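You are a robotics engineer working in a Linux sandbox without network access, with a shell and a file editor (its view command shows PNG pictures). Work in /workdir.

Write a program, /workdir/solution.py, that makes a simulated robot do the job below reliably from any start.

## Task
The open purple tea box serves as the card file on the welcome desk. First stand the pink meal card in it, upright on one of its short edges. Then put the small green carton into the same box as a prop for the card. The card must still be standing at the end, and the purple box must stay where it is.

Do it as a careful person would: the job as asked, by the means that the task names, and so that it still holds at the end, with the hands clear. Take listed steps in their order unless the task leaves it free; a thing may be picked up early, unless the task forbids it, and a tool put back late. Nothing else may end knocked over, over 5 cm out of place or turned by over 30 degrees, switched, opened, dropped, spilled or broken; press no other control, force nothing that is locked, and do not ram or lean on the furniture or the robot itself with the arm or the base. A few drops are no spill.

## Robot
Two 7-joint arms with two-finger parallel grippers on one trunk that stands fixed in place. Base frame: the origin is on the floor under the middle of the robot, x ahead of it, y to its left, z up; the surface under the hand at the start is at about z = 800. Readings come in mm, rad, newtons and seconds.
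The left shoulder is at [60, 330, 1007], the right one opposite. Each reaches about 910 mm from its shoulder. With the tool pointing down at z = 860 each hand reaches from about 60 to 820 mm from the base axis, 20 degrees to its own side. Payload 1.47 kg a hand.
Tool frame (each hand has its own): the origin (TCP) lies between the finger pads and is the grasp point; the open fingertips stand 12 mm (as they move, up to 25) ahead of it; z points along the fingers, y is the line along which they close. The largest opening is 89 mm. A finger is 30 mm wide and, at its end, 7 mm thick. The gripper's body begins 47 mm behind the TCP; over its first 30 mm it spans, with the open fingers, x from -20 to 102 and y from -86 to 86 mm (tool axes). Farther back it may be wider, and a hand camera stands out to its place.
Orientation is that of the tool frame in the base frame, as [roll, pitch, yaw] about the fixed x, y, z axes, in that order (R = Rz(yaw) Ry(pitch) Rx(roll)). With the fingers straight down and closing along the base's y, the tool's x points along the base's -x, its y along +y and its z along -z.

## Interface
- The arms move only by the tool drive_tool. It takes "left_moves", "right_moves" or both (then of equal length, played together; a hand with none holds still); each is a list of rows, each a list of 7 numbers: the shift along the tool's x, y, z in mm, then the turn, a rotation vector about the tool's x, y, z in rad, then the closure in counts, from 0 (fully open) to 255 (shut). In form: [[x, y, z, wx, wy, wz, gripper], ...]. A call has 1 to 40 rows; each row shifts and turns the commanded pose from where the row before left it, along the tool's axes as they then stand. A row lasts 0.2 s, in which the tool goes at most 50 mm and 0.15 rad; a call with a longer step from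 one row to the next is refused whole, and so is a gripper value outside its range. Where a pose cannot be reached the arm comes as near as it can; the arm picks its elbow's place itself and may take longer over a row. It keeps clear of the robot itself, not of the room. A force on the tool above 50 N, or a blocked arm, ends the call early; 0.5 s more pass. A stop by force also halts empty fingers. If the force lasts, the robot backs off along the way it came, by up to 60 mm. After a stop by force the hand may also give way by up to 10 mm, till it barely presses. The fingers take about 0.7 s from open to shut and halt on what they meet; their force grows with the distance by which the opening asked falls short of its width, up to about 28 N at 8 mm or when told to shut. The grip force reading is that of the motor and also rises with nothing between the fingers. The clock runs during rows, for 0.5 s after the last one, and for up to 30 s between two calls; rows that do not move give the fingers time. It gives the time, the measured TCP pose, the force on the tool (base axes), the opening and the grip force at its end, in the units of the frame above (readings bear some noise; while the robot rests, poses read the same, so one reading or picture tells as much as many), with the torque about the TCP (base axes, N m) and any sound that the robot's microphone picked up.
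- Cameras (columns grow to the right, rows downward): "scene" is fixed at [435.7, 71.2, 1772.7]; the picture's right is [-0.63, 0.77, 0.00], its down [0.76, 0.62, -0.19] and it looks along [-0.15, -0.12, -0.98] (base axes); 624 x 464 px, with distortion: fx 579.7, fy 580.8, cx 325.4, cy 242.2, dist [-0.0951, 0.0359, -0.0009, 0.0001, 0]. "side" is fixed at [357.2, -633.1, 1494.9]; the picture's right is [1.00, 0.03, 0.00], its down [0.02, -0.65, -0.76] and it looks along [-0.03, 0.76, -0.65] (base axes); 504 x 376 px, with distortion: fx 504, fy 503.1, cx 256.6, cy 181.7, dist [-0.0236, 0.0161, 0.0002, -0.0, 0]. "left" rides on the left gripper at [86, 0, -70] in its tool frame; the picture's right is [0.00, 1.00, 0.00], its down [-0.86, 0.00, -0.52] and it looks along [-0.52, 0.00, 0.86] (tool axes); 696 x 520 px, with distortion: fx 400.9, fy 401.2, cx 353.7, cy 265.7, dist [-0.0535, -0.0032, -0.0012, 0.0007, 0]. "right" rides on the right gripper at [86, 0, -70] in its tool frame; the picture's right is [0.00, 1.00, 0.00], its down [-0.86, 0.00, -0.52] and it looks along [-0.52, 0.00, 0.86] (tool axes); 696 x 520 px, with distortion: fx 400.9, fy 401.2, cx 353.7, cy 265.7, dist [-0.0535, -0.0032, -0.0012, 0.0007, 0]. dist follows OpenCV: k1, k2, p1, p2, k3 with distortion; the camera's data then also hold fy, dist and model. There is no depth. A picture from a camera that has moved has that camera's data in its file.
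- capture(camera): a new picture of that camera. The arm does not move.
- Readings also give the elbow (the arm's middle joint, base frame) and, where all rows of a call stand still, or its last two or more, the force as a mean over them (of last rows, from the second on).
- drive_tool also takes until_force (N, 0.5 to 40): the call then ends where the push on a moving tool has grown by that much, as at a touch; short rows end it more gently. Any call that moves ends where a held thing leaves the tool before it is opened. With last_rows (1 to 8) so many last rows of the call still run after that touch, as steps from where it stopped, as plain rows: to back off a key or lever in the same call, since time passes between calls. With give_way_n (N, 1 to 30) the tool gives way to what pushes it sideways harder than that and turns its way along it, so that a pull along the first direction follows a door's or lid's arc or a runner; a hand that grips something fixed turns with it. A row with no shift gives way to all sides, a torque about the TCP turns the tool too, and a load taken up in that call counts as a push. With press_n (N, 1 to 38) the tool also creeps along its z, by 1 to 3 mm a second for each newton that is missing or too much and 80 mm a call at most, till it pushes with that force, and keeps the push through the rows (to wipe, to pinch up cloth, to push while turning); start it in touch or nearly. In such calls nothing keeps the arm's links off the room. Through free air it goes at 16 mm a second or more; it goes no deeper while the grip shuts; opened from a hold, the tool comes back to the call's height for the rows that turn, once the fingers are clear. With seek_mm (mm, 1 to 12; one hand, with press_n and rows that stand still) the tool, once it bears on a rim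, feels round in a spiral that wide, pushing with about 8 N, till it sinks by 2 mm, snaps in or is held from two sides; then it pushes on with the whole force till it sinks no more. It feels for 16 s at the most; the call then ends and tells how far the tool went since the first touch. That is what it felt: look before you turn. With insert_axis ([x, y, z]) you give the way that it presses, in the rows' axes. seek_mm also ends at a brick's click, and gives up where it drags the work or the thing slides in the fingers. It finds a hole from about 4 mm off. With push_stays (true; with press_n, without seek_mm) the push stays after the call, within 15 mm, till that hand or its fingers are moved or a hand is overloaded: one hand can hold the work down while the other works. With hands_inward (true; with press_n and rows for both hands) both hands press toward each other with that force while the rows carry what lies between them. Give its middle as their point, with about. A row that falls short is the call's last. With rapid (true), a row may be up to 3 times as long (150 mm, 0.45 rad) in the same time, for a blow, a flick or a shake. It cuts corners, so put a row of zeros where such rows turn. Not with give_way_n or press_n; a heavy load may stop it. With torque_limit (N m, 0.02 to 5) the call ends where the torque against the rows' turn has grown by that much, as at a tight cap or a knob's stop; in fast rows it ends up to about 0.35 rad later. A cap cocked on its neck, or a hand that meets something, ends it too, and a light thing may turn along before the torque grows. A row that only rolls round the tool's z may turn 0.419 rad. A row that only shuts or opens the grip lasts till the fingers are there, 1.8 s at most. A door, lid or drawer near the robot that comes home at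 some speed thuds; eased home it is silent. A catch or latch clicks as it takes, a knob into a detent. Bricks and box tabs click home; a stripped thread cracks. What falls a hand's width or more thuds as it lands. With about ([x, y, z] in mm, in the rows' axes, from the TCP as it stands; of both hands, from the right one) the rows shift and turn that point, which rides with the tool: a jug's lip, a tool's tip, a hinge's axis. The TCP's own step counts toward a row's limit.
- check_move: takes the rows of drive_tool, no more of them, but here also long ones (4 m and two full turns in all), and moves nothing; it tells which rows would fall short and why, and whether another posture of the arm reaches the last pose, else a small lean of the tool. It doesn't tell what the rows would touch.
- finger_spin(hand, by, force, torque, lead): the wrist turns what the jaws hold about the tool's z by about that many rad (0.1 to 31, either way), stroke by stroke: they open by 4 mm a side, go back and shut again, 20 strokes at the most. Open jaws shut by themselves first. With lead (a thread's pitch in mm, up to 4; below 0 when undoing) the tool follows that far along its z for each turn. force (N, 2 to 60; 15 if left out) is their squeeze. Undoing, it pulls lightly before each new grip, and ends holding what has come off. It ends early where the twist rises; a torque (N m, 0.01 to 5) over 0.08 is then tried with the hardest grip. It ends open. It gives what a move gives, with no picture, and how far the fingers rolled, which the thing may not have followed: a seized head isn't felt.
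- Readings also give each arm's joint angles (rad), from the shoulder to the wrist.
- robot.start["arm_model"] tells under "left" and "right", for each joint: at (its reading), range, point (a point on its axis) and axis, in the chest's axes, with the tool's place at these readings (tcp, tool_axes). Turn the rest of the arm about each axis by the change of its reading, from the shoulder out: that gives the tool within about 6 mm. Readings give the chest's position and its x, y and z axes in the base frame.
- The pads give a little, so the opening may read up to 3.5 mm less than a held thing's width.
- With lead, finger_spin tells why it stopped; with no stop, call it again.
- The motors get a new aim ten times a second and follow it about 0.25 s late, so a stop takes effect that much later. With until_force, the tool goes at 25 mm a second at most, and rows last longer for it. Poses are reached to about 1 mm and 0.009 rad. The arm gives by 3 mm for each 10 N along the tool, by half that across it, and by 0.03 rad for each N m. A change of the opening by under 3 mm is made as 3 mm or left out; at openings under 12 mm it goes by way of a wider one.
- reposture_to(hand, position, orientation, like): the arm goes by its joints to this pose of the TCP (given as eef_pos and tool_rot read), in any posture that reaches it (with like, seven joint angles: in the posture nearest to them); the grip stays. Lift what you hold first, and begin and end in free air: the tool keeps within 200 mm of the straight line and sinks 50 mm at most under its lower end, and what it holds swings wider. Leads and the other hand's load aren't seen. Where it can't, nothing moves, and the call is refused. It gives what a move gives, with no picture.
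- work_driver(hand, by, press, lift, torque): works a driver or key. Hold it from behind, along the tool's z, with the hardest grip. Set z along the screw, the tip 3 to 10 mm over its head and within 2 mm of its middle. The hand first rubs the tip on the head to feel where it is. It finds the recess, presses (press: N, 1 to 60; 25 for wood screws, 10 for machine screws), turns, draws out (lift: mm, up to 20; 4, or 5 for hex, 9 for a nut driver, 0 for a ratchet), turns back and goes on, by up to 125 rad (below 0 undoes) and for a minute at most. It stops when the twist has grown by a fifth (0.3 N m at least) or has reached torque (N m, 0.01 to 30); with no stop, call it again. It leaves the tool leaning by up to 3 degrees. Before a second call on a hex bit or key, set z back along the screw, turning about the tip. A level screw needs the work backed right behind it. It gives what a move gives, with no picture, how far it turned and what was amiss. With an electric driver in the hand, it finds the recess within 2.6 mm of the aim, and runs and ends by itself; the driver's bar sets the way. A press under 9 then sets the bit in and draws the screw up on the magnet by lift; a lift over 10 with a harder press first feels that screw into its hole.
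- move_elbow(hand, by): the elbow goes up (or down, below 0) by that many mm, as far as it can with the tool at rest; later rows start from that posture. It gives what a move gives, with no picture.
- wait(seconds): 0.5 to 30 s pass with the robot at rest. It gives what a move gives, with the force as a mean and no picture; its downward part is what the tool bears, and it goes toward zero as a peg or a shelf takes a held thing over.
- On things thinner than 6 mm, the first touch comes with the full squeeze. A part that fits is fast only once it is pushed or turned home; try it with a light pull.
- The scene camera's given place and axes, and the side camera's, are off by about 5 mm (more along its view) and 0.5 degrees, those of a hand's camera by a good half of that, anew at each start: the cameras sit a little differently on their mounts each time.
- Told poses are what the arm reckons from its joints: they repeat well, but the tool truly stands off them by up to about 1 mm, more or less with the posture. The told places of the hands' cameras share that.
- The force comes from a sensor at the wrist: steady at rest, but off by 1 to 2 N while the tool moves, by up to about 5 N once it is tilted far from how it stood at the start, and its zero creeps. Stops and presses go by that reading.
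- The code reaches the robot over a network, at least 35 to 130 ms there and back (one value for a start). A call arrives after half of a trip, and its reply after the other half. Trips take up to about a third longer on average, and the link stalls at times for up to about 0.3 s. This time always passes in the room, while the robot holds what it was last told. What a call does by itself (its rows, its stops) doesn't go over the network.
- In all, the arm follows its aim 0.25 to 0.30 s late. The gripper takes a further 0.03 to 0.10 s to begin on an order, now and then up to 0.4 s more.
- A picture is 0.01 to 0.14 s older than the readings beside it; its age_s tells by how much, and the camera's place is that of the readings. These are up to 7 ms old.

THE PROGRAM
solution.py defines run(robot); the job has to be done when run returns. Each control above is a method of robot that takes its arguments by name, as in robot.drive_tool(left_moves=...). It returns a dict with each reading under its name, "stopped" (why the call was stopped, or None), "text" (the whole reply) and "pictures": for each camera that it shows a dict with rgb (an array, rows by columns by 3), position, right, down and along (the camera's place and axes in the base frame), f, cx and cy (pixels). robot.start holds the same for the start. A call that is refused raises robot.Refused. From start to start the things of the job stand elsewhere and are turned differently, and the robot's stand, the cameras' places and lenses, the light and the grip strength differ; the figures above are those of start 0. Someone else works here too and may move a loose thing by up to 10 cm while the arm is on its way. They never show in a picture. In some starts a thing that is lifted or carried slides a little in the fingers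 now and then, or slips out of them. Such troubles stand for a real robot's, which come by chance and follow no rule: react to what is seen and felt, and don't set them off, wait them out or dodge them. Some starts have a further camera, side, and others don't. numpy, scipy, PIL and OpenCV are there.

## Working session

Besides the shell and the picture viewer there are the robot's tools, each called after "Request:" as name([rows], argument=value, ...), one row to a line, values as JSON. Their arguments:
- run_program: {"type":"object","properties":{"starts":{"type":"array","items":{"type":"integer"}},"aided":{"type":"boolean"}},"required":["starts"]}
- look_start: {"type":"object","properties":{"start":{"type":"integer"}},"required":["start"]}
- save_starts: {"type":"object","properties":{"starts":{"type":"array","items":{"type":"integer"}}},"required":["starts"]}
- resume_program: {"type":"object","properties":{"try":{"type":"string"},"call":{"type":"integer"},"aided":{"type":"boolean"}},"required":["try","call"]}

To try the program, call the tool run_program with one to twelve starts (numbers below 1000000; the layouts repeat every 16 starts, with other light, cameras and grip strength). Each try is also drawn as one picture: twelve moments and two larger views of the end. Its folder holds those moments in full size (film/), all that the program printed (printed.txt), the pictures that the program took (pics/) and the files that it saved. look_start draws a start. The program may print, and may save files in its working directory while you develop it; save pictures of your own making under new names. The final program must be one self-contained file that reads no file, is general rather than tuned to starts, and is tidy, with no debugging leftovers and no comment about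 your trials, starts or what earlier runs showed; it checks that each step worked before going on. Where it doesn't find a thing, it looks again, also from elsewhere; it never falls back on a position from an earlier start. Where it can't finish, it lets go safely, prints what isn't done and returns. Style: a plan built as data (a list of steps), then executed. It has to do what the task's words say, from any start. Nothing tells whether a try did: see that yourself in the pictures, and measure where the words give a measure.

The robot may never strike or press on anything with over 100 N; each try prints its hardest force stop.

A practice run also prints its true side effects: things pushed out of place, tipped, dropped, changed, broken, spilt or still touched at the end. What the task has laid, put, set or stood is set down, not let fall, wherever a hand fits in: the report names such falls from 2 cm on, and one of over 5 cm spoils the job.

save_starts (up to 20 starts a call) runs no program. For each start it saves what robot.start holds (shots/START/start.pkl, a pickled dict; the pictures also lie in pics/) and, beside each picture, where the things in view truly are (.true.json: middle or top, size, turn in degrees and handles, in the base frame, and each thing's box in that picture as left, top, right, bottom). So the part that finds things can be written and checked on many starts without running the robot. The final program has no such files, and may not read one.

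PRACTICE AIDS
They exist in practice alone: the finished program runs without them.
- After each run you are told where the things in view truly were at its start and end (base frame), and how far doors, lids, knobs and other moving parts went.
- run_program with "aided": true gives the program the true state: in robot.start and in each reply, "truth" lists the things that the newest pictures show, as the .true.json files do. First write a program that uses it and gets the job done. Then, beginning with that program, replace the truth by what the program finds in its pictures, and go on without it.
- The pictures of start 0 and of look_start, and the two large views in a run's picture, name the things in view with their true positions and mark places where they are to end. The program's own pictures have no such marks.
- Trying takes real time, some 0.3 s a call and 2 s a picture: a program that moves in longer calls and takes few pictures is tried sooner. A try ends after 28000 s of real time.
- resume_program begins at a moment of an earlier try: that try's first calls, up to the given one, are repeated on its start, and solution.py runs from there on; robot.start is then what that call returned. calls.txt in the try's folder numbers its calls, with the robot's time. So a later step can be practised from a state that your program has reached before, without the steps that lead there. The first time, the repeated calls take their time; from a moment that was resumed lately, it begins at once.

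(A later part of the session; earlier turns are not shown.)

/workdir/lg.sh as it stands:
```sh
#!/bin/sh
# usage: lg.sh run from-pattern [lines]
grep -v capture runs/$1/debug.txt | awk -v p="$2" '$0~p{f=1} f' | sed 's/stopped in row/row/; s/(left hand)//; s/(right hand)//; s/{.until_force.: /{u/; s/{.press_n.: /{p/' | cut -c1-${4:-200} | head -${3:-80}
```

Request:
run_program(starts=[76,87,88,89,90,91,92,93,94,95,96,97])

```text
start 76: the program ran to its end; ended at 262 s after 210 calls; force stops 0; side effects: none; picture: runs/055_start76/film.png
truly, at the start (base frame, mm): meal card middle [455.0, 135.0, 801.0], turned -64.0 degrees; stock cube box middle [519.0, -241.0, 836.0], turned 141.0 degrees; tea box middle [567.0, -85.0, 839.0], turned -104.0 degrees; ticket tray middle [400.0, -413.0, 810.0], turned -90.0 degrees; rubber stamp middle [580.0, 147.0, 839.0], turned -90.0 degrees; coin middle [420.0, 350.0, 805.0], turned 90.0 degrees
truly, at the end (base frame, mm): meal card middle [539.0, -93.0, 866.0], turned -14.0 degrees; tea box top [567.0, -85.0, 803.0], turned -104.0 degrees; stock cube box middle [568.0, -67.0, 839.0], turned 76.0 degrees; tea box middle [567.0, -85.0, 839.0], turned -104.0 degrees; ticket tray middle [400.0, -413.0, 810.0], turned -90.0 degrees; coin middle [420.0, 450.0, 805.0], turned 90.0 degrees; coin middle [420.0, 400.0, 805.0], turned 90.0 degrees; coin dish middle [420.0, 400.0, 804.0], turned -90.0 degrees; coin middle [420.0, 350.0, 805.0], turned 90.0 degrees; meal ticket printer print button middle [678.0, -405.0, 888.0], slid to -0.0 (shut 0.0, open 4.0)
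truly, parts that move: meal ticket printer print button slides from 0 (shut) to 4 (open) mm: -0 at the start, -0 to -0 on the way, -0 at the end; sanitiser pump slides from 0 (shut) to 13 (open) mm: -0 at the start, -0 to -0 on the way, -0 at the end; top welcome desk drawer slides from 0 (shut) to 468 (open) mm: 0 at the start, 0 to 0 on the way, 0 at the end; guest counter reset button slides from 0 (shut) to 4 (open) mm: -0 at the start, -0 to -0 on the way, -0 at the end; guest counter count button slides from 0 (shut) to 4 (open) mm: -0 at the start, -0 to -0 on the way, -0 at the end; meal ticket printer lid turns from 0 (shut) to 100 (open) degrees: -0 at the start, -0 to -0 on the way, -0 at the end
The card stands in the box, and the carton props it.

start 87: the program ran to its end; ended at 3613 s after 1875 calls; force stops 0; side effects: none; picture: runs/055_start87/film.png
truly, at the start (base frame, mm): meal card middle [293.0, 99.0, 801.0], turned -86.0 degrees; tea box top [525.0, 68.0, 803.0], turned 127.0 degrees; stock cube box middle [437.0, -53.0, 836.0], turned -21.0 degrees; tea box middle [525.0, 68.0, 839.0], turned 127.0 degrees; rubber stamp middle [530.0, 211.0, 839.0], turned -90.0 degrees; coin middle [370.0, 300.0, 805.0], turned 90.0 degrees; coin middle [370.0, 350.0, 805.0], turned 90.0 degrees; coin dish middle [370.0, 350.0, 804.0], turned -90.0 degrees; coin middle [370.0, 400.0, 805.0], turned 90.0 degrees; sanitiser pump middle [714.0, -10.0, 964.0], slid to -0.0 (shut 0.0, open 13.0); ticket tray middle [350.0, -349.0, 810.0], turned -90.0 degrees; guest counter reset button middle [690.0, -186.0, 863.0], slid to -0.0 (shut 0.0, open 4.0); guest counter count button middle [690.0, -228.0, 863.0], slid to -0.0 (shut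 0.0, open 4.0); sanitiser bottle middle [730.0, -10.0, 869.0], turned -90.0 degrees
truly, at the end (base frame, mm): meal card middle [525.0, 302.0, 801.0], turned -146.0 degrees; tea box top [526.0, 65.0, 803.0], turned 128.0 degrees; stock cube box middle [437.0, -53.0, 836.0], turned -21.0 degrees; tea box middle [526.0, 65.0, 839.0], turned 128.0 degrees; coin middle [358.0, 402.0, 805.0], turned 71.0 degrees; coin middle [342.0, 354.0, 805.0], turned 71.0 degrees; ticket tray middle [350.0, -349.0, 810.0], turned -90.0 degrees; coin dish middle [342.0, 354.0, 804.0], turned -109.0 degrees; coin middle [326.0, 307.0, 805.0], turned 71.0 degrees; meal ticket printer print button middle [628.0, -455.0, 888.0], slid to -0.0 (shut 0.0, open 4.0)
truly, parts that move: sanitiser pump slides from 0 (shut) to 13 (open) mm: -0 at the start, -0 to -0 on the way, -0 at the end; guest counter reset button slides from 0 (shut) to 4 (open) mm: -0 at the start, -0 to -0 on the way, -0 at the end; guest counter count button slides from 0 (shut) to 4 (open) mm: -0 at the start, -0 to -0 on the way, -0 at the end; meal ticket printer print button slides from 0 (shut) to 4 (open) mm: -0 at the start, -0 to -0 on the way, -0 at the end; top welcome desk drawer slides from 0 (shut) to 468 (open) mm: 0 at the start, 0 to 0 on the way, 0 at the end; offering box drawer slides from 0 (shut) to 160 (open) mm: 0 at the start, 0 to 0 on the way, 0 at the end
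pick up the card: the card has slipped out of the left hand
stand the card in the box: the card has slipped out of the left hand
bring the card within grasp: the card does not follow the fingers
bring the card within grasp: the card does not follow the fingers
bring the card within grasp: the card does not follow the fingers
bring the card within grasp: the card does not follow the fingers
bring the card within grasp: the card does not follow the fingers
bring the card within grasp: the card does not follow the fingers
bring the card within grasp: the card does not follow the fingers
bring the card within grasp: the card does not follow the fingers
Not done: bring the card within grasp; pick up the card; stand the card in the box; check the card; pick up the carton; put the carton in the box; check the result; take the hands away

start 88: the program ran to its end; ended at 253 s after 210 calls; force stops 0; side effects: none; picture: runs/055_start88/film.png
truly, at the start (base frame, mm): meal card middle [287.0, 40.0, 801.0], turned 98.0 degrees; tea box top [429.0, 12.0, 803.0], turned -22.0 degrees; stock cube box middle [319.0, -116.0, 836.0], turned 33.0 degrees; tea box middle [429.0, 12.0, 839.0], turned -22.0 degrees; rubber stamp middle [530.0, 277.0, 839.0], turned -90.0 degrees; ticket tray middle [350.0, -283.0, 810.0], turned -90.0 degrees; sanitiser pump middle [714.0, 90.0, 964.0], slid to -0.0 (shut 0.0, open 13.0); coin middle [370.0, 400.0, 805.0], turned 90.0 degrees; coin middle [370.0, 450.0, 805.0], turned 90.0 degrees; coin dish middle [370.0, 450.0, 804.0], turned -90.0 degrees; sanitiser bottle middle [730.0, 90.0, 869.0], turned -90.0 degrees; guest counter count button middle [690.0, -128.0, 863.0], slid to -0.0 (shut 0.0, open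 4.0); guest counter reset button middle [690.0, -86.0, 863.0], slid to -0.0 (shut 0.0, open 4.0); coin middle [370.0, 500.0, 805.0], turned 90.0 degrees
truly, at the end (base frame, mm): meal card middle [435.0, -18.0, 866.0], turned 68.0 degrees; tea box top [429.0, 12.0, 803.0], turned -22.0 degrees; stock cube box middle [412.0, 17.0, 839.0], turned -22.0 degrees; tea box middle [429.0, 12.0, 839.0], turned -22.0 degrees; coin middle [370.0, 450.0, 805.0], turned 90.0 degrees; coin middle [370.0, 500.0, 805.0], turned 90.0 degrees; coin dish middle [370.0, 450.0, 804.0], turned -90.0 degrees; coin middle [370.0, 400.0, 805.0], turned 90.0 degrees; ticket tray middle [350.0, -283.0, 810.0], turned -90.0 degrees; meal ticket printer print button middle [628.0, -355.0, 888.0], slid to -0.0 (shut 0.0, open 4.0); rubber stamp middle [530.0, 277.0, 839.0], turned -90.0 degrees
truly, parts that move: sanitiser pump slides from 0 (shut) to 13 (open) mm: -0 at the start, -0 to -0 on the way, -0 at the end; guest counter count button slides from 0 (shut) to 4 (open) mm: -0 at the start, -0 to -0 on the way, -0 at the end; guest counter reset button slides from 0 (shut) to 4 (open) mm: -0 at the start, -0 to -0 on the way, -0 at the end; meal ticket printer print button slides from 0 (shut) to 4 (open) mm: -0 at the start, -0 to -0 on the way, -0 at the end; top welcome desk drawer slides from 0 (shut) to 468 (open) mm: 0 at the start, 0 to 0 on the way, 0 at the end; meal ticket printer lid turns from 0 (shut) to 100 (open) degrees: -0 at the start, -0 to -0 on the way, -0 at the end
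The card stands in the box, and the carton props it.

start 89: the program ran to its end; ended at 256 s after 193 calls; force stops 0; side effects: none; picture: runs/055_start89/film.png
truly, at the start (base frame, mm): meal card middle [294.0, 116.0, 801.0], turned 101.0 degrees; tea box top [576.0, -28.0, 803.0], turned 112.0 degrees; stock cube box middle [387.0, -142.0, 836.0], turned -173.0 degrees; tea box middle [576.0, -28.0, 839.0], turned 112.0 degrees; rubber stamp middle [530.0, 160.0, 839.0], turned -90.0 degrees; ticket tray middle [350.0, -400.0, 810.0], turned -90.0 degrees; meal ticket printer print button middle [628.0, -355.0, 888.0], slid to -0.0 (shut 0.0, open 4.0); sanitiser pump middle [714.0, 90.0, 964.0], slid to -0.0 (shut 0.0, open 13.0); guest counter count button middle [690.0, -128.0, 863.0], slid to -0.0 (shut 0.0, open 4.0); guest counter reset button middle [690.0, -86.0, 863.0], slid to -0.0 (shut 0.0, open 4.0)
truly, at the end (base frame, mm): meal card middle [606.0, -34.0, 866.0], turned 22.0 degrees; tea box top [576.0, -28.0, 803.0], turned 112.0 degrees; stock cube box middle [387.0, -142.0, 836.0], turned -173.0 degrees; tea box middle [576.0, -28.0, 839.0], turned 112.0 degrees; guest counter reset button middle [690.0, -86.0, 863.0], slid to -0.0 (shut 0.0, open 4.0); sanitiser pump middle [714.0, 90.0, 964.0], slid to -0.0 (shut 0.0, open 13.0); guest counter count button middle [690.0, -128.0, 863.0], slid to -0.0 (shut 0.0, open 4.0); sanitiser bottle middle [730.0, 90.0, 869.0], turned -90.0 degrees; rubber stamp middle [530.0, 160.0, 839.0], turned -90.0 degrees; ticket tray middle [350.0, -400.0, 810.0], turned -90.0 degrees; meal ticket printer lid middle [716.0, -330.0, 892.0], turned to -0.0 degrees (shut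 0.0, open 100.0); meal ticket printer print button middle [628.0, -355.0, 888.0], slid to -0.0 (shut 0.0, open 4.0)
truly, parts that move: meal ticket printer print button slides from 0 (shut) to 4 (open) mm: -0 at the start, -0 to -0 on the way, -0 at the end; sanitiser pump slides from 0 (shut) to 13 (open) mm: -0 at the start, -0 to -0 on the way, -0 at the end; guest counter count button slides from 0 (shut) to 4 (open) mm: -0 at the start, -0 to -0 on the way, -0 at the end; guest counter reset button slides from 0 (shut) to 4 (open) mm: -0 at the start, -0 to -0 on the way, -0 at the end; top welcome desk drawer slides from 0 (shut) to 468 (open) mm: 0 at the start, 0 to 0 on the way, 0 at the end; meal ticket printer lid turns from 0 (shut) to 100 (open) degrees: -0 at the start, -0 to -0 on the way, -0 at the end; middle welcome desk drawer slides from 0 (shut) to 468 (open) mm: 0 at the start, 0 to 0 on the way, 0 at the end
check the card: the left hand cannot get to [ 617.  -30. 1055.]
get clear: the left hand cannot get to [ 617.  -30. 1005.]
get clear: the left hand cannot get to [ 617.  -30. 1005.]
bring the card within grasp: the left hand cannot get to [ 617.  -30. 1055.]
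get clear: the left hand cannot get to [ 617.  -30. 1005.]
get clear: the left hand cannot get to [ 617.  -30. 1005.]
bring the card within grasp: the left hand cannot get to [ 617.  -30. 1055.]
get clear: the left hand cannot get to [ 617.  -30. 1005.]
get clear: the left hand cannot get to [ 617.  -30. 1005.]
bring the card within grasp: the left hand cannot get to [ 617.  -30. 1055.]
get clear: the left hand cannot get to [ 617.  -30. 1005.]
get clear: the left hand cannot get to [ 617.  -30. 1005.]
bring the card within grasp: the left hand cannot get to [ 617.  -30. 1055.]
get clear: the left hand cannot get to [ 617.  -30. 1005.]
get clear: the left hand cannot get to [ 617.  -30. 1005.]
bring the card within grasp: the left hand cannot get to [ 617.  -30. 1055.]
get clear: the left hand cannot get to [ 617.  -30. 1005.]
get clear: the left hand cannot get to [ 617.  -30. 1005.]
bring the card within grasp: the left hand cannot get to [ 617.  -30. 1055.]
get clear: the left hand cannot get to [ 617.  -30. 1005.]
get clear: the left hand cannot get to [ 617.  -30. 1005.]
bring the card within grasp: the left hand cannot get to [ 617.  -30. 1055.]
get clear: the left hand cannot get to [ 617.  -30. 1005.]
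get clear: the left hand cannot get to [ 617.  -30. 1005.]
bring the card within grasp: the left hand cannot get to [ 617.  -30. 1055.]
let go: the left hand cannot get to [ 617.  -30. 1005.]
let go: the left hand cannot get to [ 617.  -30. 1005.]
Not done: bring the card within grasp; pick up the card; stand the card in the box; check the card; pick up the carton; put the carton in the box; check the result; take the hands away

start 90: the program ran to its end; ended at 287 s after 236 calls; force stops 0; side effects: none; picture: runs/055_start90/film.png
truly, at the start (base frame, mm): meal card middle [353.0, -3.0, 801.0], turned -134.0 degrees; tea box top [533.0, -140.0, 803.0], turned -82.0 degrees; stock cube box middle [441.0, -191.0, 836.0], turned -75.0 degrees; tea box middle [533.0, -140.0, 839.0], turned -82.0 degrees; rubber stamp middle [580.0, 97.0, 839.0], turned -90.0 degrees; ticket tray middle [400.0, -463.0, 810.0], turned -90.0 degrees; sanitiser pump middle [764.0, 40.0, 964.0], slid to -0.0 (shut 0.0, open 13.0)
truly, at the end (base frame, mm): meal card middle [509.0, -162.0, 866.0], turned -172.0 degrees; tea box top [531.0, -140.0, 803.0], turned -82.0 degrees; stock cube box middle [526.0, -126.0, 839.0], turned -81.0 degrees; tea box middle [531.0, -140.0, 839.0], turned -82.0 degrees; ticket tray middle [400.0, -463.0, 810.0], turned -90.0 degrees; coin middle [420.0, 450.0, 805.0], turned 90.0 degrees; coin middle [420.0, 400.0, 805.0], turned 90.0 degrees; coin dish middle [420.0, 400.0, 804.0], turned -90.0 degrees; coin middle [420.0, 350.0, 805.0], turned 90.0 degrees; meal ticket printer print button middle [678.0, -405.0, 888.0], slid to -0.0 (shut 0.0, open 4.0)
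truly, parts that move: sanitiser pump slides from 0 (shut) to 13 (open) mm: -0 at the start, -0 to -0 on the way, -0 at the end; meal ticket printer print button slides from 0 (shut) to 4 (open) mm: -0 at the start, -0 to -0 on the way, -0 at the end; guest counter reset button slides from 0 (shut) to 4 (open) mm: -0 at the start, -0 to -0 on the way, -0 at the end; top welcome desk drawer slides from 0 (shut) to 468 (open) mm: 0 at the start, 0 to 0 on the way, 0 at the end; guest counter count button slides from 0 (shut) to 4 (open) mm: -0 at the start, -0 to -0 on the way, -0 at the end; meal ticket printer lid turns from 0 (shut) to 100 (open) degrees: -0 at the start, -0 to -0 on the way, -0 at the end
pick up the carton: the fingers met something on their way round the carton
The card stands in the box, and the carton props it.

start 91: the program ran to its end; ended at 258 s after 189 calls; force stops 0; side effects: none; picture: runs/055_start91/film.png
truly, at the start (base frame, mm): meal card middle [370.0, 223.0, 801.0], turned -152.0 degrees; tea box top [606.0, 31.0, 803.0], turned -104.0 degrees; stock cube box middle [493.0, -21.0, 836.0], turned 71.0 degrees; tea box middle [606.0, 31.0, 839.0], turned -104.0 degrees; ticket tray middle [400.0, -265.0, 810.0], turned -90.0 degrees; coin middle [420.0, 400.0, 805.0], turned 90.0 degrees; rubber stamp middle [580.0, 295.0, 839.0], turned -90.0 degrees; coin middle [420.0, 450.0, 805.0], turned 90.0 degrees; coin dish middle [420.0, 450.0, 804.0], turned -90.0 degrees; guest counter reset button middle [740.0, -86.0, 863.0], slid to -0.0 (shut 0.0, open 4.0); guest counter count button middle [740.0, -128.0, 863.0], slid to -0.0 (shut 0.0, open 4.0)
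truly, at the end (base frame, mm): meal card middle [576.0, 19.0, 866.0], turned 165.0 degrees; stock cube box middle [605.0, 47.0, 839.0], turned -105.0 degrees; tea box middle [605.0, 31.0, 839.0], turned -105.0 degrees; coin middle [420.0, 450.0, 805.0], turned 90.0 degrees; coin middle [420.0, 500.0, 805.0], turned 90.0 degrees; coin dish middle [420.0, 450.0, 804.0], turned -90.0 degrees; coin middle [420.0, 400.0, 805.0], turned 90.0 degrees; ticket tray middle [400.0, -265.0, 810.0], turned -90.0 degrees; rubber stamp middle [580.0, 295.0, 839.0], turned -90.0 degrees
truly, parts that move: guest counter reset button slides from 0 (shut) to 4 (open) mm: -0 at the start, -0 to -0 on the way, -0 at the end; guest counter count button slides from 0 (shut) to 4 (open) mm: -0 at the start, -0 to -0 on the way, -0 at the end; top welcome desk drawer slides from 0 (shut) to 468 (open) mm: 0 at the start, 0 to 0 on the way, 0 at the end; sanitiser pump slides from 0 (shut) to 13 (open) mm: -0 at the start, -0 to -0 on the way, -0 at the end; meal ticket printer print button slides from 0 (shut) to 4 (open) mm: -0 at the start, -0 to -0 on the way, -0 at the end; meal ticket printer lid turns from 0 (shut) to 100 (open) degrees: -0 at the start, -0 to -0 on the way, -0 at the end
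The card stands in the box, and the carton props it.

start 92: the program ran to its end; ended at 273 s after 210 calls; force stops 0; side effects: none; picture: runs/055_start92/film.png
truly, at the start (base frame, mm): meal card middle [455.0, 135.0, 801.0], turned -64.0 degrees; tea box top [567.0, -85.0, 803.0], turned -104.0 degrees; stock cube box middle [519.0, -241.0, 836.0], turned 141.0 degrees; tea box middle [567.0, -85.0, 839.0], turned -104.0 degrees; ticket tray middle [400.0, -413.0, 810.0], turned -90.0 degrees; rubber stamp middle [580.0, 147.0, 839.0], turned -90.0 degrees; sanitiser pump middle [764.0, 40.0, 964.0], slid to -0.0 (shut 0.0, open 13.0)
truly, at the end (base frame, mm): meal card middle [547.0, -61.0, 866.0], turned -14.0 degrees; stock cube box middle [560.0, -98.0, 839.0], turned -104.0 degrees; tea box middle [567.0, -85.0, 839.0], turned -104.0 degrees; ticket tray middle [400.0, -413.0, 810.0], turned -90.0 degrees; coin middle [420.0, 400.0, 805.0], turned 90.0 degrees; coin dish middle [420.0, 400.0, 804.0], turned -90.0 degrees; coin middle [420.0, 350.0, 805.0], turned 90.0 degrees; meal ticket printer print button middle [678.0, -405.0, 888.0], slid to -0.0 (shut 0.0, open 4.0)
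truly, parts that move: sanitiser pump slides from 0 (shut) to 13 (open) mm: -0 at the start, -0 to -0 on the way, -0 at the end; meal ticket printer print button slides from 0 (shut) to 4 (open) mm: -0 at the start, -0 to -0 on the way, -0 at the end; top welcome desk drawer slides from 0 (shut) to 468 (open) mm: 0 at the start, 0 to 0 on the way, 0 at the end; guest counter reset button slides from 0 (shut) to 4 (open) mm: -0 at the start, -0 to -0 on the way, -0 at the end; guest counter count button slides from 0 (shut) to 4 (open) mm: -0 at the start, -0 to -0 on the way, -0 at the end; meal ticket printer lid turns from 0 (shut) to 100 (open) degrees: -0 at the start, -0 to -0 on the way, -0 at the end; middle welcome desk drawer slides from 0 (shut) to 468 (open) mm: 0 at the start, 0 to 0 on the way, 0 at the end; right welcome desk door turns from 0 (shut) to 108 (open) degrees: 0 at the start, 0 to 0 on the way, 0 at the end
The card stands in the box, and the carton props it.

start 93: the program ran to its end; ended at 244 s after 202 calls; force stops 0; side effects: none; picture: runs/055_start93/film.png
truly, at the start (base frame, mm): meal card middle [374.0, 254.0, 801.0], turned 85.0 degrees; tea box top [569.0, 114.0, 803.0], turned -178.0 degrees; stock cube box middle [487.0, -5.0, 836.0], turned -123.0 degrees; tea box middle [569.0, 114.0, 839.0], turned -178.0 degrees; ticket tray middle [350.0, -235.0, 810.0], turned -90.0 degrees; coin middle [370.0, 400.0, 805.0], turned 90.0 degrees; sanitiser pump middle [714.0, 90.0, 964.0], slid to -0.0 (shut 0.0, open 13.0); guest counter reset button middle [690.0, -86.0, 863.0], slid to -0.0 (shut 0.0, open 4.0); rubber stamp middle [530.0, 325.0, 839.0], turned -90.0 degrees; guest counter count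 button middle [690.0, -128.0, 863.0], slid to -0.0 (shut 0.0, open 4.0); coin middle [370.0, 450.0, 805.0], turned 90.0 degrees; coin dish middle [370.0, 450.0, 804.0], turned -90.0 degrees
truly, at the end (base frame, mm): meal card middle [588.0, 90.0, 866.0], turned 92.0 degrees; stock cube box middle [555.0, 111.0, 839.0], turned -178.0 degrees; tea box middle [569.0, 114.0, 839.0], turned -178.0 degrees; coin middle [370.0, 450.0, 805.0], turned 90.0 degrees; coin middle [370.0, 500.0, 805.0], turned 90.0 degrees; coin dish middle [370.0, 450.0, 804.0], turned -90.0 degrees; coin middle [370.0, 400.0, 805.0], turned 90.0 degrees; ticket tray middle [350.0, -235.0, 810.0], turned -90.0 degrees; rubber stamp middle [530.0, 325.0, 839.0], turned -90.0 degrees; meal ticket printer print button middle [628.0, -355.0, 888.0], slid to -0.0 (shut 0.0, open 4.0)
truly, parts that move: sanitiser pump slides from 0 (shut) to 13 (open) mm: -0 at the start, -0 to -0 on the way, -0 at the end; guest counter reset button slides from 0 (shut) to 4 (open) mm: -0 at the start, -0 to -0 on the way, -0 at the end; guest counter count button slides from 0 (shut) to 4 (open) mm: -0 at the start, -0 to -0 on the way, -0 at the end; meal ticket printer print button slides from 0 (shut) to 4 (open) mm: -0 at the start, -0 to -0 on the way, -0 at the end; top welcome desk drawer slides from 0 (shut) to 468 (open) mm: 0 at the start, 0 to 0 on the way, 0 at the end; meal ticket printer lid turns from 0 (shut) to 100 (open) degrees: -0 at the start, -0 to -0 on the way, -0 at the end; middle welcome desk drawer slides from 0 (shut) to 468 (open) mm: 0 at the start, 0 to 0 on the way, 0 at the end
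The card stands in the box, and the carton props it.

start 94: the program ran to its end; ended at 262 s after 210 calls; force stops 0; side effects: none; picture: runs/055_start94/film.png
truly, at the start (base frame, mm): meal card middle [402.0, 138.0, 801.0], turned -51.0 degrees; tea box top [556.0, -48.0, 803.0], turned 63.0 degrees; stock cube box middle [417.0, -201.0, 836.0], turned -66.0 degrees; tea box middle [556.0, -48.0, 839.0], turned 63.0 degrees; rubber stamp middle [530.0, 193.0, 839.0], turned -90.0 degrees; sanitiser pump middle [714.0, 90.0, 964.0], slid to -0.0 (shut 0.0, open 13.0); ticket tray middle [350.0, -367.0, 810.0], turned -90.0 degrees; meal ticket printer print button middle [628.0, -355.0, 888.0], slid to -0.0 (shut 0.0, open 4.0)
truly, at the end (base frame, mm): meal card middle [525.0, -55.0, 866.0], turned -27.0 degrees; stock cube box middle [562.0, -32.0, 839.0], turned -117.0 degrees; tea box middle [556.0, -48.0, 839.0], turned 63.0 degrees; coin middle [370.0, 450.0, 805.0], turned 90.0 degrees; coin middle [370.0, 500.0, 805.0], turned 90.0 degrees; coin dish middle [370.0, 450.0, 804.0], turned -90.0 degrees; coin middle [370.0, 400.0, 805.0], turned 90.0 degrees; ticket tray middle [350.0, -367.0, 810.0], turned -90.0 degrees; meal ticket printer print button middle [628.0, -355.0, 888.0], slid to -0.0 (shut 0.0, open 4.0)
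truly, parts that move: sanitiser pump slides from 0 (shut) to 13 (open) mm: -0 at the start, -0 to -0 on the way, -0 at the end; meal ticket printer print button slides from 0 (shut) to 4 (open) mm: -0 at the start, -0 to -0 on the way, -0 at the end; guest counter reset button slides from 0 (shut) to 4 (open) mm: -0 at the start, -0 to -0 on the way, -0 at the end; top welcome desk drawer slides from 0 (shut) to 468 (open) mm: 0 at the start, 0 to 0 on the way, 0 at the end; guest counter count button slides from 0 (shut) to 4 (open) mm: -0 at the start, -0 to -0 on the way, -0 at the end; meal ticket printer lid turns from 0 (shut) to 100 (open) degrees: -0 at the start, -0 to -0 on the way, -0 at the end; middle welcome desk drawer slides from 0 (shut) to 468 (open) mm: 0 at the start, 0 to 0 on the way, 0 at the end; right welcome desk door turns from 0 (shut) to 108 (open) degrees: 0 at the start, 0 to 0 on the way, 0 at the end
The card stands in the box, and the carton props it.

start 95: the program ran to its end; ended at 260 s after 194 calls; force stops 0; side effects: none; picture: runs/055_start95/film.png
truly, at the start (base frame, mm): meal card middle [330.0, -22.0, 801.0], turned 40.0 degrees; tea box top [578.0, -70.0, 803.0], turned -75.0 degrees; stock cube box middle [366.0, -145.0, 836.0], turned 107.0 degrees; tea box middle [578.0, -70.0, 839.0], turned -75.0 degrees; ticket tray middle [350.0, -426.0, 810.0], turned -90.0 degrees; meal ticket printer print button middle [628.0, -355.0, 888.0], slid to -0.0 (shut 0.0, open 4.0); rubber stamp middle [530.0, 134.0, 839.0], turned -90.0 degrees; sanitiser pump middle [714.0, 90.0, 964.0], slid to -0.0 (shut 0.0, open 13.0); meal ticket printer lid middle [716.0, -330.0, 892.0], turned to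 -0.0 degrees (shut 0.0, open 100.0); guest counter count button middle [690.0, -128.0, 863.0], slid to -0.0 (shut 0.0, open 4.0)
truly, at the end (base frame, mm): meal card middle [548.0, -62.0, 866.0], turned 15.0 degrees; tea box top [576.0, -70.0, 803.0], turned -75.0 degrees; stock cube box middle [576.0, -87.0, 839.0], turned -75.0 degrees; tea box middle [576.0, -70.0, 839.0], turned -75.0 degrees; ticket tray middle [350.0, -426.0, 810.0], turned -90.0 degrees; coin middle [370.0, 450.0, 805.0], turned 90.0 degrees; coin middle [370.0, 500.0, 805.0], turned 90.0 degrees; coin dish middle [370.0, 450.0, 804.0], turned -90.0 degrees; coin middle [370.0, 400.0, 805.0], turned 90.0 degrees; meal ticket printer print button middle [628.0, -355.0, 888.0], slid to -0.0 (shut 0.0, open 4.0)
truly, parts that move: meal ticket printer print button slides from 0 (shut) to 4 (open) mm: -0 at the start, -0 to -0 on the way, -0 at the end; sanitiser pump slides from 0 (shut) to 13 (open) mm: -0 at the start, -0 to -0 on the way, -0 at the end; meal ticket printer lid turns from 0 (shut) to 100 (open) degrees: -0 at the start, -0 to -0 on the way, -0 at the end; guest counter count button slides from 0 (shut) to 4 (open) mm: -0 at the start, -0 to -0 on the way, -0 at the end; guest counter reset button slides from 0 (shut) to 4 (open) mm: -0 at the start, -0 to -0 on the way, -0 at the end; top welcome desk drawer slides from 0 (shut) to 468 (open) mm: 0 at the start, 0 to 0 on the way, 0 at the end
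The card stands in the box, and the carton props it.

start 96: the program ran to its end; ended at 279 s after 225 calls; force stops 0; side effects: none; picture: runs/055_start96/film.png
truly, at the start (base frame, mm): meal card middle [316.0, 28.0, 801.0], turned -72.0 degrees; tea box top [531.0, 0.0, 803.0], turned 35.0 degrees; stock cube box middle [459.0, -173.0, 836.0], turned -44.0 degrees; tea box middle [531.0, 0.0, 839.0], turned 35.0 degrees; rubber stamp middle [492.0, 180.0, 839.0], turned -90.0 degrees; ticket tray middle [312.0, -380.0, 810.0], turned -90.0 degrees; meal ticket printer print button middle [628.0, -405.0, 888.0], slid to -0.0 (shut 0.0, open 4.0); guest counter count button middle [690.0, -178.0, 863.0], slid to -0.0 (shut 0.0, open 4.0); guest counter reset button middle [690.0, -136.0, 863.0], slid to -0.0 (shut 0.0, open 4.0); coin middle [370.0, 350.0, 805.0], turned 90.0 degrees; sanitiser pump middle [714.0, 40.0, 964.0], slid to -0.0 (shut 0.0, open 13.0); meal ticket printer lid middle [716.0, -380.0, 892.0], turned to -0.0 degrees (shut 0.0, open 100.0); coin middle [370.0, 400.0, 805.0], turned 90.0 degrees; coin dish middle [370.0, 400.0, 804.0], turned -90.0 degrees; coin middle [370.0, 450.0, 805.0], turned 90.0 degrees
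truly, at the end (base frame, mm): meal card middle [534.0, 33.0, 866.0], turned -55.0 degrees; stock cube box middle [520.0, -5.0, 839.0], turned 34.0 degrees; tea box middle [531.0, 0.0, 839.0], turned 35.0 degrees; coin middle [370.0, 450.0, 805.0], turned 90.0 degrees; ticket tray middle [312.0, -380.0, 810.0], turned -90.0 degrees; coin middle [370.0, 400.0, 805.0], turned 90.0 degrees; coin dish middle [370.0, 400.0, 804.0], turned -90.0 degrees; coin middle [370.0, 350.0, 805.0], turned 90.0 degrees; meal ticket printer print button middle [628.0, -405.0, 888.0], slid to -0.0 (shut 0.0, open 4.0)
truly, parts that move: meal ticket printer print button slides from 0 (shut) to 4 (open) mm: -0 at the start, -0 to -0 on the way, -0 at the end; guest counter count button slides from 0 (shut) to 4 (open) mm: -0 at the start, -0 to -0 on the way, -0 at the end; guest counter reset button slides from 0 (shut) to 4 (open) mm: -0 at the start, -0 to -0 on the way, -0 at the end; sanitiser pump slides from 0 (shut) to 13 (open) mm: -0 at the start, -0 to -0 on the way, -0 at the end; meal ticket printer lid turns from 0 (shut) to 100 (open) degrees: -0 at the start, -0 to -0 on the way, -0 at the end; top welcome desk drawer slides from 0 (shut) to 468 (open) mm: 0 at the start, 0 to 0 on the way, 0 at the end; middle welcome desk drawer slides from 0 (shut) to 468 (open) mm: 0 at the start, 0 to 0 on the way, 0 at the end
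The card stands in the box, and the carton props it.

start 97: the program ran to its end; ended at 289 s after 227 calls; force stops 1, the hardest at 50 N; side effects: none; picture: runs/055_start97/film.png
truly, at the start (base frame, mm): meal card middle [336.0, 91.0, 801.0], turned -178.0 degrees; tea box top [595.0, 54.0, 803.0], turned 179.0 degrees; stock cube box middle [385.0, -20.0, 836.0], turned 110.0 degrees; tea box middle [595.0, 54.0, 839.0], turned 179.0 degrees; rubber stamp middle [530.0, 314.0, 839.0], turned -90.0 degrees; coin middle [370.0, 350.0, 805.0], turned 90.0 degrees; coin middle [370.0, 400.0, 805.0], turned 90.0 degrees; coin dish middle [370.0, 400.0, 804.0], turned -90.0 degrees; sanitiser pump middle [714.0, 40.0, 964.0], slid to -0.0 (shut 0.0, open 13.0); ticket tray middle [350.0, -246.0, 810.0], turned -90.0 degrees; coin middle [370.0, 450.0, 805.0], turned 90.0 degrees; ticket roll middle [710.0, 340.0, 829.0], turned 90.0 degrees; sanitiser bottle middle [730.0, 40.0, 869.0], turned -90.0 degrees; guest counter reset button middle [690.0, -136.0, 863.0], slid to -0.0 (shut 0.0, open 4.0); guest counter count button middle [690.0, -178.0, 863.0], slid to -0.0 (shut 0.0, open 4.0)
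truly, at the end (base frame, mm): meal card middle [615.0, 80.0, 866.0], turned 88.0 degrees; stock cube box middle [583.0, 57.0, 839.0], turned -2.0 degrees; tea box middle [594.0, 56.0, 839.0], turned 178.0 degrees; coin middle [370.0, 450.0, 805.0], turned 90.0 degrees; coin middle [370.0, 400.0, 805.0], turned 90.0 degrees; coin dish middle [370.0, 400.0, 804.0], turned -90.0 degrees; coin middle [370.0, 350.0, 805.0], turned 90.0 degrees; ticket tray middle [350.0, -246.0, 810.0], turned -90.0 degrees; rubber stamp middle [530.0, 314.0, 839.0], turned -90.0 degrees; meal ticket printer print button middle [628.0, -405.0, 888.0], slid to -0.0 (shut 0.0, open 4.0)
truly, parts that move: sanitiser pump slides from 0 (shut) to 13 (open) mm: -0 at the start, -0 to -0 on the way, -0 at the end; guest counter reset button slides from 0 (shut) to 4 (open) mm: -0 at the start, -0 to -0 on the way, -0 at the end; guest counter count button slides from 0 (shut) to 4 (open) mm: -0 at the start, -0 to -0 on the way, -0 at the end; meal ticket printer print button slides from 0 (shut) to 4 (open) mm: -0 at the start, -0 to -0 on the way, -0 at the end; top welcome desk drawer slides from 0 (shut) to 468 (open) mm: 0 at the start, 0 to 0 on the way, 0 at the end; middle welcome desk drawer slides from 0 (shut) to 468 (open) mm: 0 at the start, 0 to 0 on the way, 0 at the end; meal ticket printer lid turns from 0 (shut) to 100 (open) degrees: -0 at the start, -0 to -0 on the way, -0 at the end
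The card stands in the box, and the carton props it.
```

```bash
cd /workdir && ./lg.sh 055_start89 "STEP pick up the card" 50 220; python sm.py 055 | cut -c1-1500
```

```text
STEP pick up the card call 126 real 308
    128 l 8  t 175.5 [265.1, 199.1, 1005.3] w 35.7 F [-0.1, -0.5, 0.0] el 1221 [1.1, -0.9, -0.4, 2.6, -0.3, 1.4, -1.6] 
    130 l 1 {u10} t 177.7 [264.7, 199.2, 970.0] w 35.7 F [-0.2, -0.2, -0.3] el 1221 [1.1, -0.9, -0.4, 2.7, -0.3, 1.4, -1.6] 
    132 l 15 {u10} t 183.5 [190.7, 136.6, 886.3] w 35.7 F [0.2, -0.1, -0.1] el 1283 [1.6, 0.2, 0.1, 2.5, -0.7, 1.7, -1.8] 
      fit card [265.9 200.4 801. ] [   0.     0.  -139.8] [[240.0, 138.0, 0.0]] True
  confirm card [265.9 200.4 801. ] [   0.     0.  -139.8]  (0.0s)
    135 l 4 {u10} t 187.5 [190.6, 135.9, 809.4] w 35.7 F [0.0, -0.1, 0.1] el 1246 [1.6, 0.5, 0.1, 2.4, -0.7, 1.6, -1.7] 
    136 l 7 {u4} t 189.7 [220.5, 162.2, 810.0] w 35.7 F [-0.6, -0.2, 0.3] el 1256 [1.6, 0.4, 0.0, 2.5, -0.8, 1.5, -1.7] 
    137 l 4  t 191.1 [220.3, 162.1, 824.3] w 15.5 F [-0.3, -0.3, -0.3] el 1264 [1.6, 0.4, 0.1, 2.6, -0.8, 1.5, -1.7] 
    138 l 2  t 192.6 [220.2, 162.1, 825.1] w 2.3 F [-0.2, -0.1, -0.2] el 1264 [1.6, 0.3, 0.1, 2.6, -0.8, 1.5, -1.7] 
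    140 l 6  t 194.5 [266.3, 163.1, 871.7] w 2.3 F [-0.1, -0.2, -0.3] el 1286 [1.5, 0.2, 0.0, 2.6, -0.9, 1.6, -1.9] 
    142 l 4  t 196.1 [266.6, 163.5, 960.5] w 2.3 F [-0.3, 0.1, -0.3] el 1304 [1.5, -0.1, 0.0, 2.6, -0.9, 1.8, -2.1] 
    144 l 3  t 197.4 [362.8, 170.3, 960.4] w 2.3 F [-0.2, 0.0, -0.5] el 1303 [1.3, -0.1, -0.1, 2.6, -1.2, 1.6, -2.2] 
    146 l 15  t 201.2 [431.8, 189.4, 1045.0] w 2.3 F [-0.3, -0.4, -0.5] el 1297 [1.1, -0.3, -0.6, 2.1, -0.2, 1.3, -2.0] 
STEP stand the card in the box call 146 real 355
    147 move_elbow left [431.9, 189.6, 1045.2] el 1301 [0.8, -0.3, -0.4, 2.1, -0.1, 1.3, -2.1] None
  best_seat left [-16.3   3.1   1.    3.1] (1.0s)
    149 l 11  t 207.1 [590.9, -29.6, 1026.4] w 2.3 F [0.3, -0.3, -0.2] el 1180 [0.7, 0.8, -0.3, 0.8, 0.3, 1.7, -0.7] 
      fit box [575.9 -27.6 839. ] [  0.    0.  112.2] [[177.0, 75.0, 0.0]] True
  confirm box [575.9 -27.6 839. ] [  0.    0.  112.2]  (0.0s)
  card_slip [-0.1  0.   0. ] [0.  0.3 0. ]  (0.0s)
    152 l 1  t 209.0 [591.3, -30.6, 1024.7] w 2.3 F [-0.2, -0.1, -0.5] el 1175 [0.7, 0.8, -0.3, 0.7, 0.3, 1.7, -0.7] 
    153 l 30 {u2} t 215.6 [611.1, -32.2, 938.1] w 2.3 F [0.0, -0.3, -0.3] el 1165 [0.7, 0.8, -0.3, 0.9, 0.3, 1.5, -0.7] 
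    154 l 12 {u2} t 218.2 [611.6, -32.6, 926.7] w 2.3 F [-0.3, -0.2, 0.0] el 1165 [0.7, 0.8, -0.3, 0.9, 0.3, 1.5, -0.7] row 10 : TOUCH
    155 l 2  t 219.5 [611.6, -32.6, 926.7] w 19.9 F [-0.2, -0.5, -0.5] el 1165 [0.7, 0.8, -0.3, 0.9, 0.3, 1.5, -0.7] 
    157 l 5  t 221.4 [616.9, -30.2, 976.2] w 19.9 F [0.1, -0.5, -0.7] el 1146 [0.6, 0.9, -0.3, 0.7, 0.3, 1.7, -0.7] 
STEP check the card call 157 real 398
    158 move_elbow left [616.8, -30.1, 976.0] el 1146 [0.6, 0.9, -0.3, 0.7, 0.3, 1.7, -0.7] None
    159 move_elbow left [616.8, -30.1, 976.0] el 1146 [0.6, 0.9, -0.3, 0.7, 0.3, 1.7, -0.7] None
TROUBLE the left hand cannot get to [ 617.  -30. 1055.]
    160 move_elbow left [616.8, -30.1, 976.0] el 1146 [0.6, 0.9, -0.3, 0.7, 0.3, 1.7, -0.7] None
    161 move_elbow left [616.8, -30.1, 976.0] el 1146 [0.6, 0.9, -0.3, 0.7, 0.3, 1.7, -0.7] None
STEP bring the card within grasp call 161 real 402
    162 move_elbow left [616.8, -30.1, 976.0] el 1146 [0.6, 0.9, -0.3, 0.7, 0.3, 1.7, -0.7] None
    163 move_elbow left [616.8, -30.1, 976.0] el 1146 [0.6, 0.9, -0.3, 0.7, 0.3, 1.7, -0.7] None
TROUBLE the left hand cannot get to [ 617.  -30. 1055.]
    164 move_elbow left [616.8, -30.1, 976.0] el 1146 [0.6, 0.9, -0.3, 0.7, 0.3, 1.7, -0.7] None
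    165 move_elbow left [616.8, -30.1, 976.0] el 1146 [0.6, 0.9, -0.3, 0.7, 0.3, 1.7, -0.7] None
STEP bring the card within grasp call 165 real 407
    166 move_elbow left [616.8, -30.1, 976.0] el 1146 [0.6, 0.9, -0.3, 0.7, 0.3, 1.7, -0.7] None
    167 move_elbow left [616.8, -30.1, 976.0] el 1146 [0.6, 0.9, -0.3, 0.7, 0.3, 1.7, -0.7] None
TROUBLE the left hand cannot get to [ 617.  -30. 1055.]
    168 move_elbow left [616.8, -30.1, 976.0] el 1146 [0.6, 0.9, -0.3, 0.7, 0.3, 1.7, -0.7] None
    169 move_elbow left [616.8, -30.1, 976.0] el 1146 [0.6, 0.9, -0.3, 0.7, 0.3, 1.7, -0.7] None
STEP bring the card within grasp call 169 real 412
    170 move_elbow left [616.8, -30.1, 976.0] el 1146 [0.6, 0.9, -0.3, 0.7, 0.3, 1.7, -0.7] None
    171 move_elbow left [616.8, -30.1, 976.0] el 1146 [0.6, 0.9, -0.3, 0.7, 0.3, 1.7, -0.7] None
TROUBLE the left hand cannot get to [ 617.  -30. 1055.]
    172 move_elbow left [616.8, -30.1, 976.0] el 1146 [0.6, 0.9, -0.3, 0.7, 0.3, 1.7, -0.7] None
    173 move_elbow left [616.8, -30.1, 976.0] el 1146 [0.6, 0.9, -0.3, 0.7, 0.3, 1.7, -0.7] None
055_start76 (454,137,-64) [l 97mm 98d c1.6] (377,92,35) [l 65mm 0d c1.4] (314,96,36) cslip 3.3 
   insp 15,-20,-6 take_carton right 1 slip -0.5,0.0 slip -0.6,0.1 
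   insp 15,-18,-7 in
055_start87 (293,99,-86) [l 61mm -60d c1.4] (318,150,34) [l 55mm 0d c1.4] (264,148,34) <140 stopped in row 16 (left hand): the held thing left the tool> 
   TROUBLE the card has slipped out of the left hand 
   insp None (454,197,-58) [l 45mm 0d c29.2] (426,166,-58) [r 45mm 0d c30.0] (400,138,-54) [r 148mm 89d c21.9] (326,23,38) [l 99mm 0d c1.7] (264,94,40) <279 stopped in row 5 (left hand): the held thing left the tool> 
   TROUBLE the card has slipped out of the left hand 
   insp None (510,260,21) [l 85mm 0d c29.0] (434,253,21) [l 45mm 13d c25.7] (434,292,35) [l 45mm 0d c2.6] (479,293,35) [l 45mm 0d c1.3] (512,325,35) [l 45mm 0d c4.5] (556,325,35) [l 45mm 0d c1.3] (530,353,35) [l 45mm 0d c10.8] (530,311,35) [l 45mm 0d c1.3] 
   TROUBLE the card does not follow the fingers (504,280,35) [l 45mm 0d c1.3] (538,312,36) [l 45mm 0d c2.4] (510,282,35) [l 45mm 0d c1.9] (543,313,35) [l 45mm 0d c1.3] (520,283,35) [l 45mm 0d c1.3] (551,312,36) [l 45mm 0d c1.3] (523,282,35) [l 45mm 0d c1.3] (526,324,36) [l 45mm 0d c1.3] 
   TROUBLE the card does not follow the fingers (498,294,35) [l 45mm 0d c1.5] (531,325,36) [l 45mm 0d c1.3] (503,293,35) [l 45mm 0d c3.5] (535,322,36) [l 45mm 0d c1.3] (506,291,36) [l 45mm 0d c2.0] (540,321,35) [l 45mm 0d c3.5] (511,293,35) [l 45mm 0d c3.2] (544,323,36) [l 45mm 0d c4.5] 
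   TROUBLE the card does not follow the fingers (516,292,35) [l 45mm 0d c1.3] (519,333,35) [l 45mm 0d c1.3] (489,302,36) [l 45mm 0d c1.7] (520,334,36) [l 45mm 0d c1.3] (492,303,35) [l 45mm 0d c2.7] (526,334,36) [l 45mm 0d c1.3] (496,303,35) [l 45mm 0d c4.7] (540,304,36) [l 45mm 0d c1.3] 
   TROUBLE the card does not follow the fingers (513,332,36) [l 45mm 0d c7.3] (554,331,36) [l 45mm 0d c1.3] (528,358,36) [l 45mm 0d c1.4] (529,318,36) [l 45mm 0d c1.3] (500,286,36) [l 45mm 0d c1.3] (533,316,36) [l 45mm 0d c1.4] (503,285,36) [l 45mm 0d c1.4] (537,315,36) [l 45mm 0d c1.4] 
   TROUBLE the card does not follow the fingers (508,283,36) [l 45mm 0d c1.5] (541,314,36) [l 45mm 0d c2.3] (512,284,36) [l 45mm 0d c1.4] (516,326,36) [l 45mm 0d c1.3] (487,294,36) [l 45mm 0d c1.4] (520,326,36) [l 45mm 0d c1.5] (491,294,36) [l 45mm 0d c1.3] (524,325,36) [l 45mm 0d c1.3] 
   TROUBLE the card does not follow the fingers (494,292,36) [l 45mm 0d c1.6] (527,324,36) [l 45mm 0d c1.3] (497,292,35) [l 45mm 0d c1.3] (530,321,36) [l 45mm 0d c5.1] (575,320,36) [l 45mm 0d c3.5] (535,320,36) [l 45mm 0d c2.3] (538,360,36) [l 45mm 0d c19.4] (509,331,36) [l 45mm 0d c2.0] 
   TROUBLE the card does not follow the fingers (554,332,36) [l 45mm 0d c1.3] (526,302,36) [l 45mm 0d c1.3] (496,331,36) [l 45mm 0d c2.4] (541,333,36) [l 45mm 0d c1.3] (514,302,36) [l 45mm 0d c1.3] (520,343,35) [l 45mm 0d c4.2] (520,304,35) [l 45mm 0d c1.9] (523,344,35) [l 45mm 0d c3.9] 
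   TROUBLE the card does not follow the fingers
055_start88 (287,40,-82) [r 117mm -63d c3.6] (313,150,31) [l 49mm 0d c1.3] (266,148,31) cslip -3.0 
   insp 17,-17,-8 take_carton right 0 slip 0.2,0.0 slip 0.1,0.0 
   insp 18,-16,-8 in
055_start89 (294,117,-79) [l 108mm 113d c1.7] (338,217,41) [l 76mm 0d c1.5] (264,200,40) cslip 0.3 
   TROUBLE the left hand cannot get to [ 617.  -30. 1055.] 
   TROUBLE the left hand cannot get to [ 617.  -30. 1055.] 
   TROUBLE the left hand cannot get to [ 617.  -30. 1055.] 
   TROUBLE the left hand cannot get to [ 617.  -30. 1055.] 
   TROUBLE the left hand cannot get to [ 617.  -30. 1055.] 
   TROUBLE the left hand cannot get to [ 617.  -30. 1055.] 
   TROUBLE the left hand cannot get to [ 617.  -30. 1055.] 
   TROUBLE the left hand cannot get to [ 617.  -30. 1055.] 
   TROUBLE the left hand cannot get to [ 617.  -30. 1055.]
055_start90 (354,-2,46) [l 24mm -12d c1.2] (371,8,34) [l 109mm 0d c1.7] (313,96,35) cslip 0.8 
   insp 18,-19,-6 
   TROUBLE the fingers met something on their way round the carton 
   insp 18,-18,-7 take_carton right 0 slip 0.3,-0.1 slip 0.3,-0.1 
   insp 18,-18,-7 in
055_start91 (370,224,27) [l 61mm 0d c1.4] (315,200,27) cslip -6.8 
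   insp 19,-18,-6 take_carton left 1  slip -0.2,-0.1 slip 0.5,-0.1 
   insp 19,-17,-7 in
055_start92 (457,135,-64) [l 165mm 31d c3.1] (375,-9,-26) [r 109mm 0d c1.7] (318,-92,-28) cslip -1.2 
   insp -18,-18,-7 take_carton right 1 slip -0.1,-0.1 slip 0.1,-0.1 
   insp -18,-22,-5 in
055_start93 (375,254,85) [l 59mm -51d c1.4] (336,221,34) [l 74mm 0d c1.5] (266,199,34) cslip 0.3 
   insp -19,19,6 take_carton left 1  slip -0.1,0.1 slip 0.3,-0.3 
   insp -19,16,7 in
055_start94 (402,138,-51) [r 167mm 17d c2.1] (321,-4,-32) [r 112mm 0d c1.7] (266,-94,-33) cslip 2.8 
   insp -21,17,7 take_carton right 0 slip 3.9,8.2 slip 3.8,8.2 
   insp -21,16,8 in
055_start95 (330,-21,40) [l 138mm 0d c1.9] (264,95,42) cslip 0.5 
   insp -16,-18,-6 take_carton right 0 slip -0.1,-0.3 slip -0.8,-0.0 
   insp -17,-20,-5 in
055_start96 (316,28,-72) [l 122mm 106d c1.8] (336,150,43) [l 10mm -9d c1.1] (328,150,33) [l 65mm 0d c1.4] (263,148,33) cslip -0.5 
   insp 21,19,7 take_carton right 0 slip 0.1,0.1 slip 0.2,-0.0 
   insp 21,16,7 in
055_start97 (337,92,2) <91 stopped in row 6 (right hand): the force on the tool passed its limit at 50 N (the reading> [r 59mm 32d c2.4] (336,92,2) [r 60mm 32d c2.4] (332,145,32) [l 68mm 0d c1.5] (265,148,33) cslip -0.5 
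   insp -20,-16,-8 take_carton left 0  slip -0.0,-0.1 slip 0.1,-0.1 
   insp -19,-15,-8 in
```

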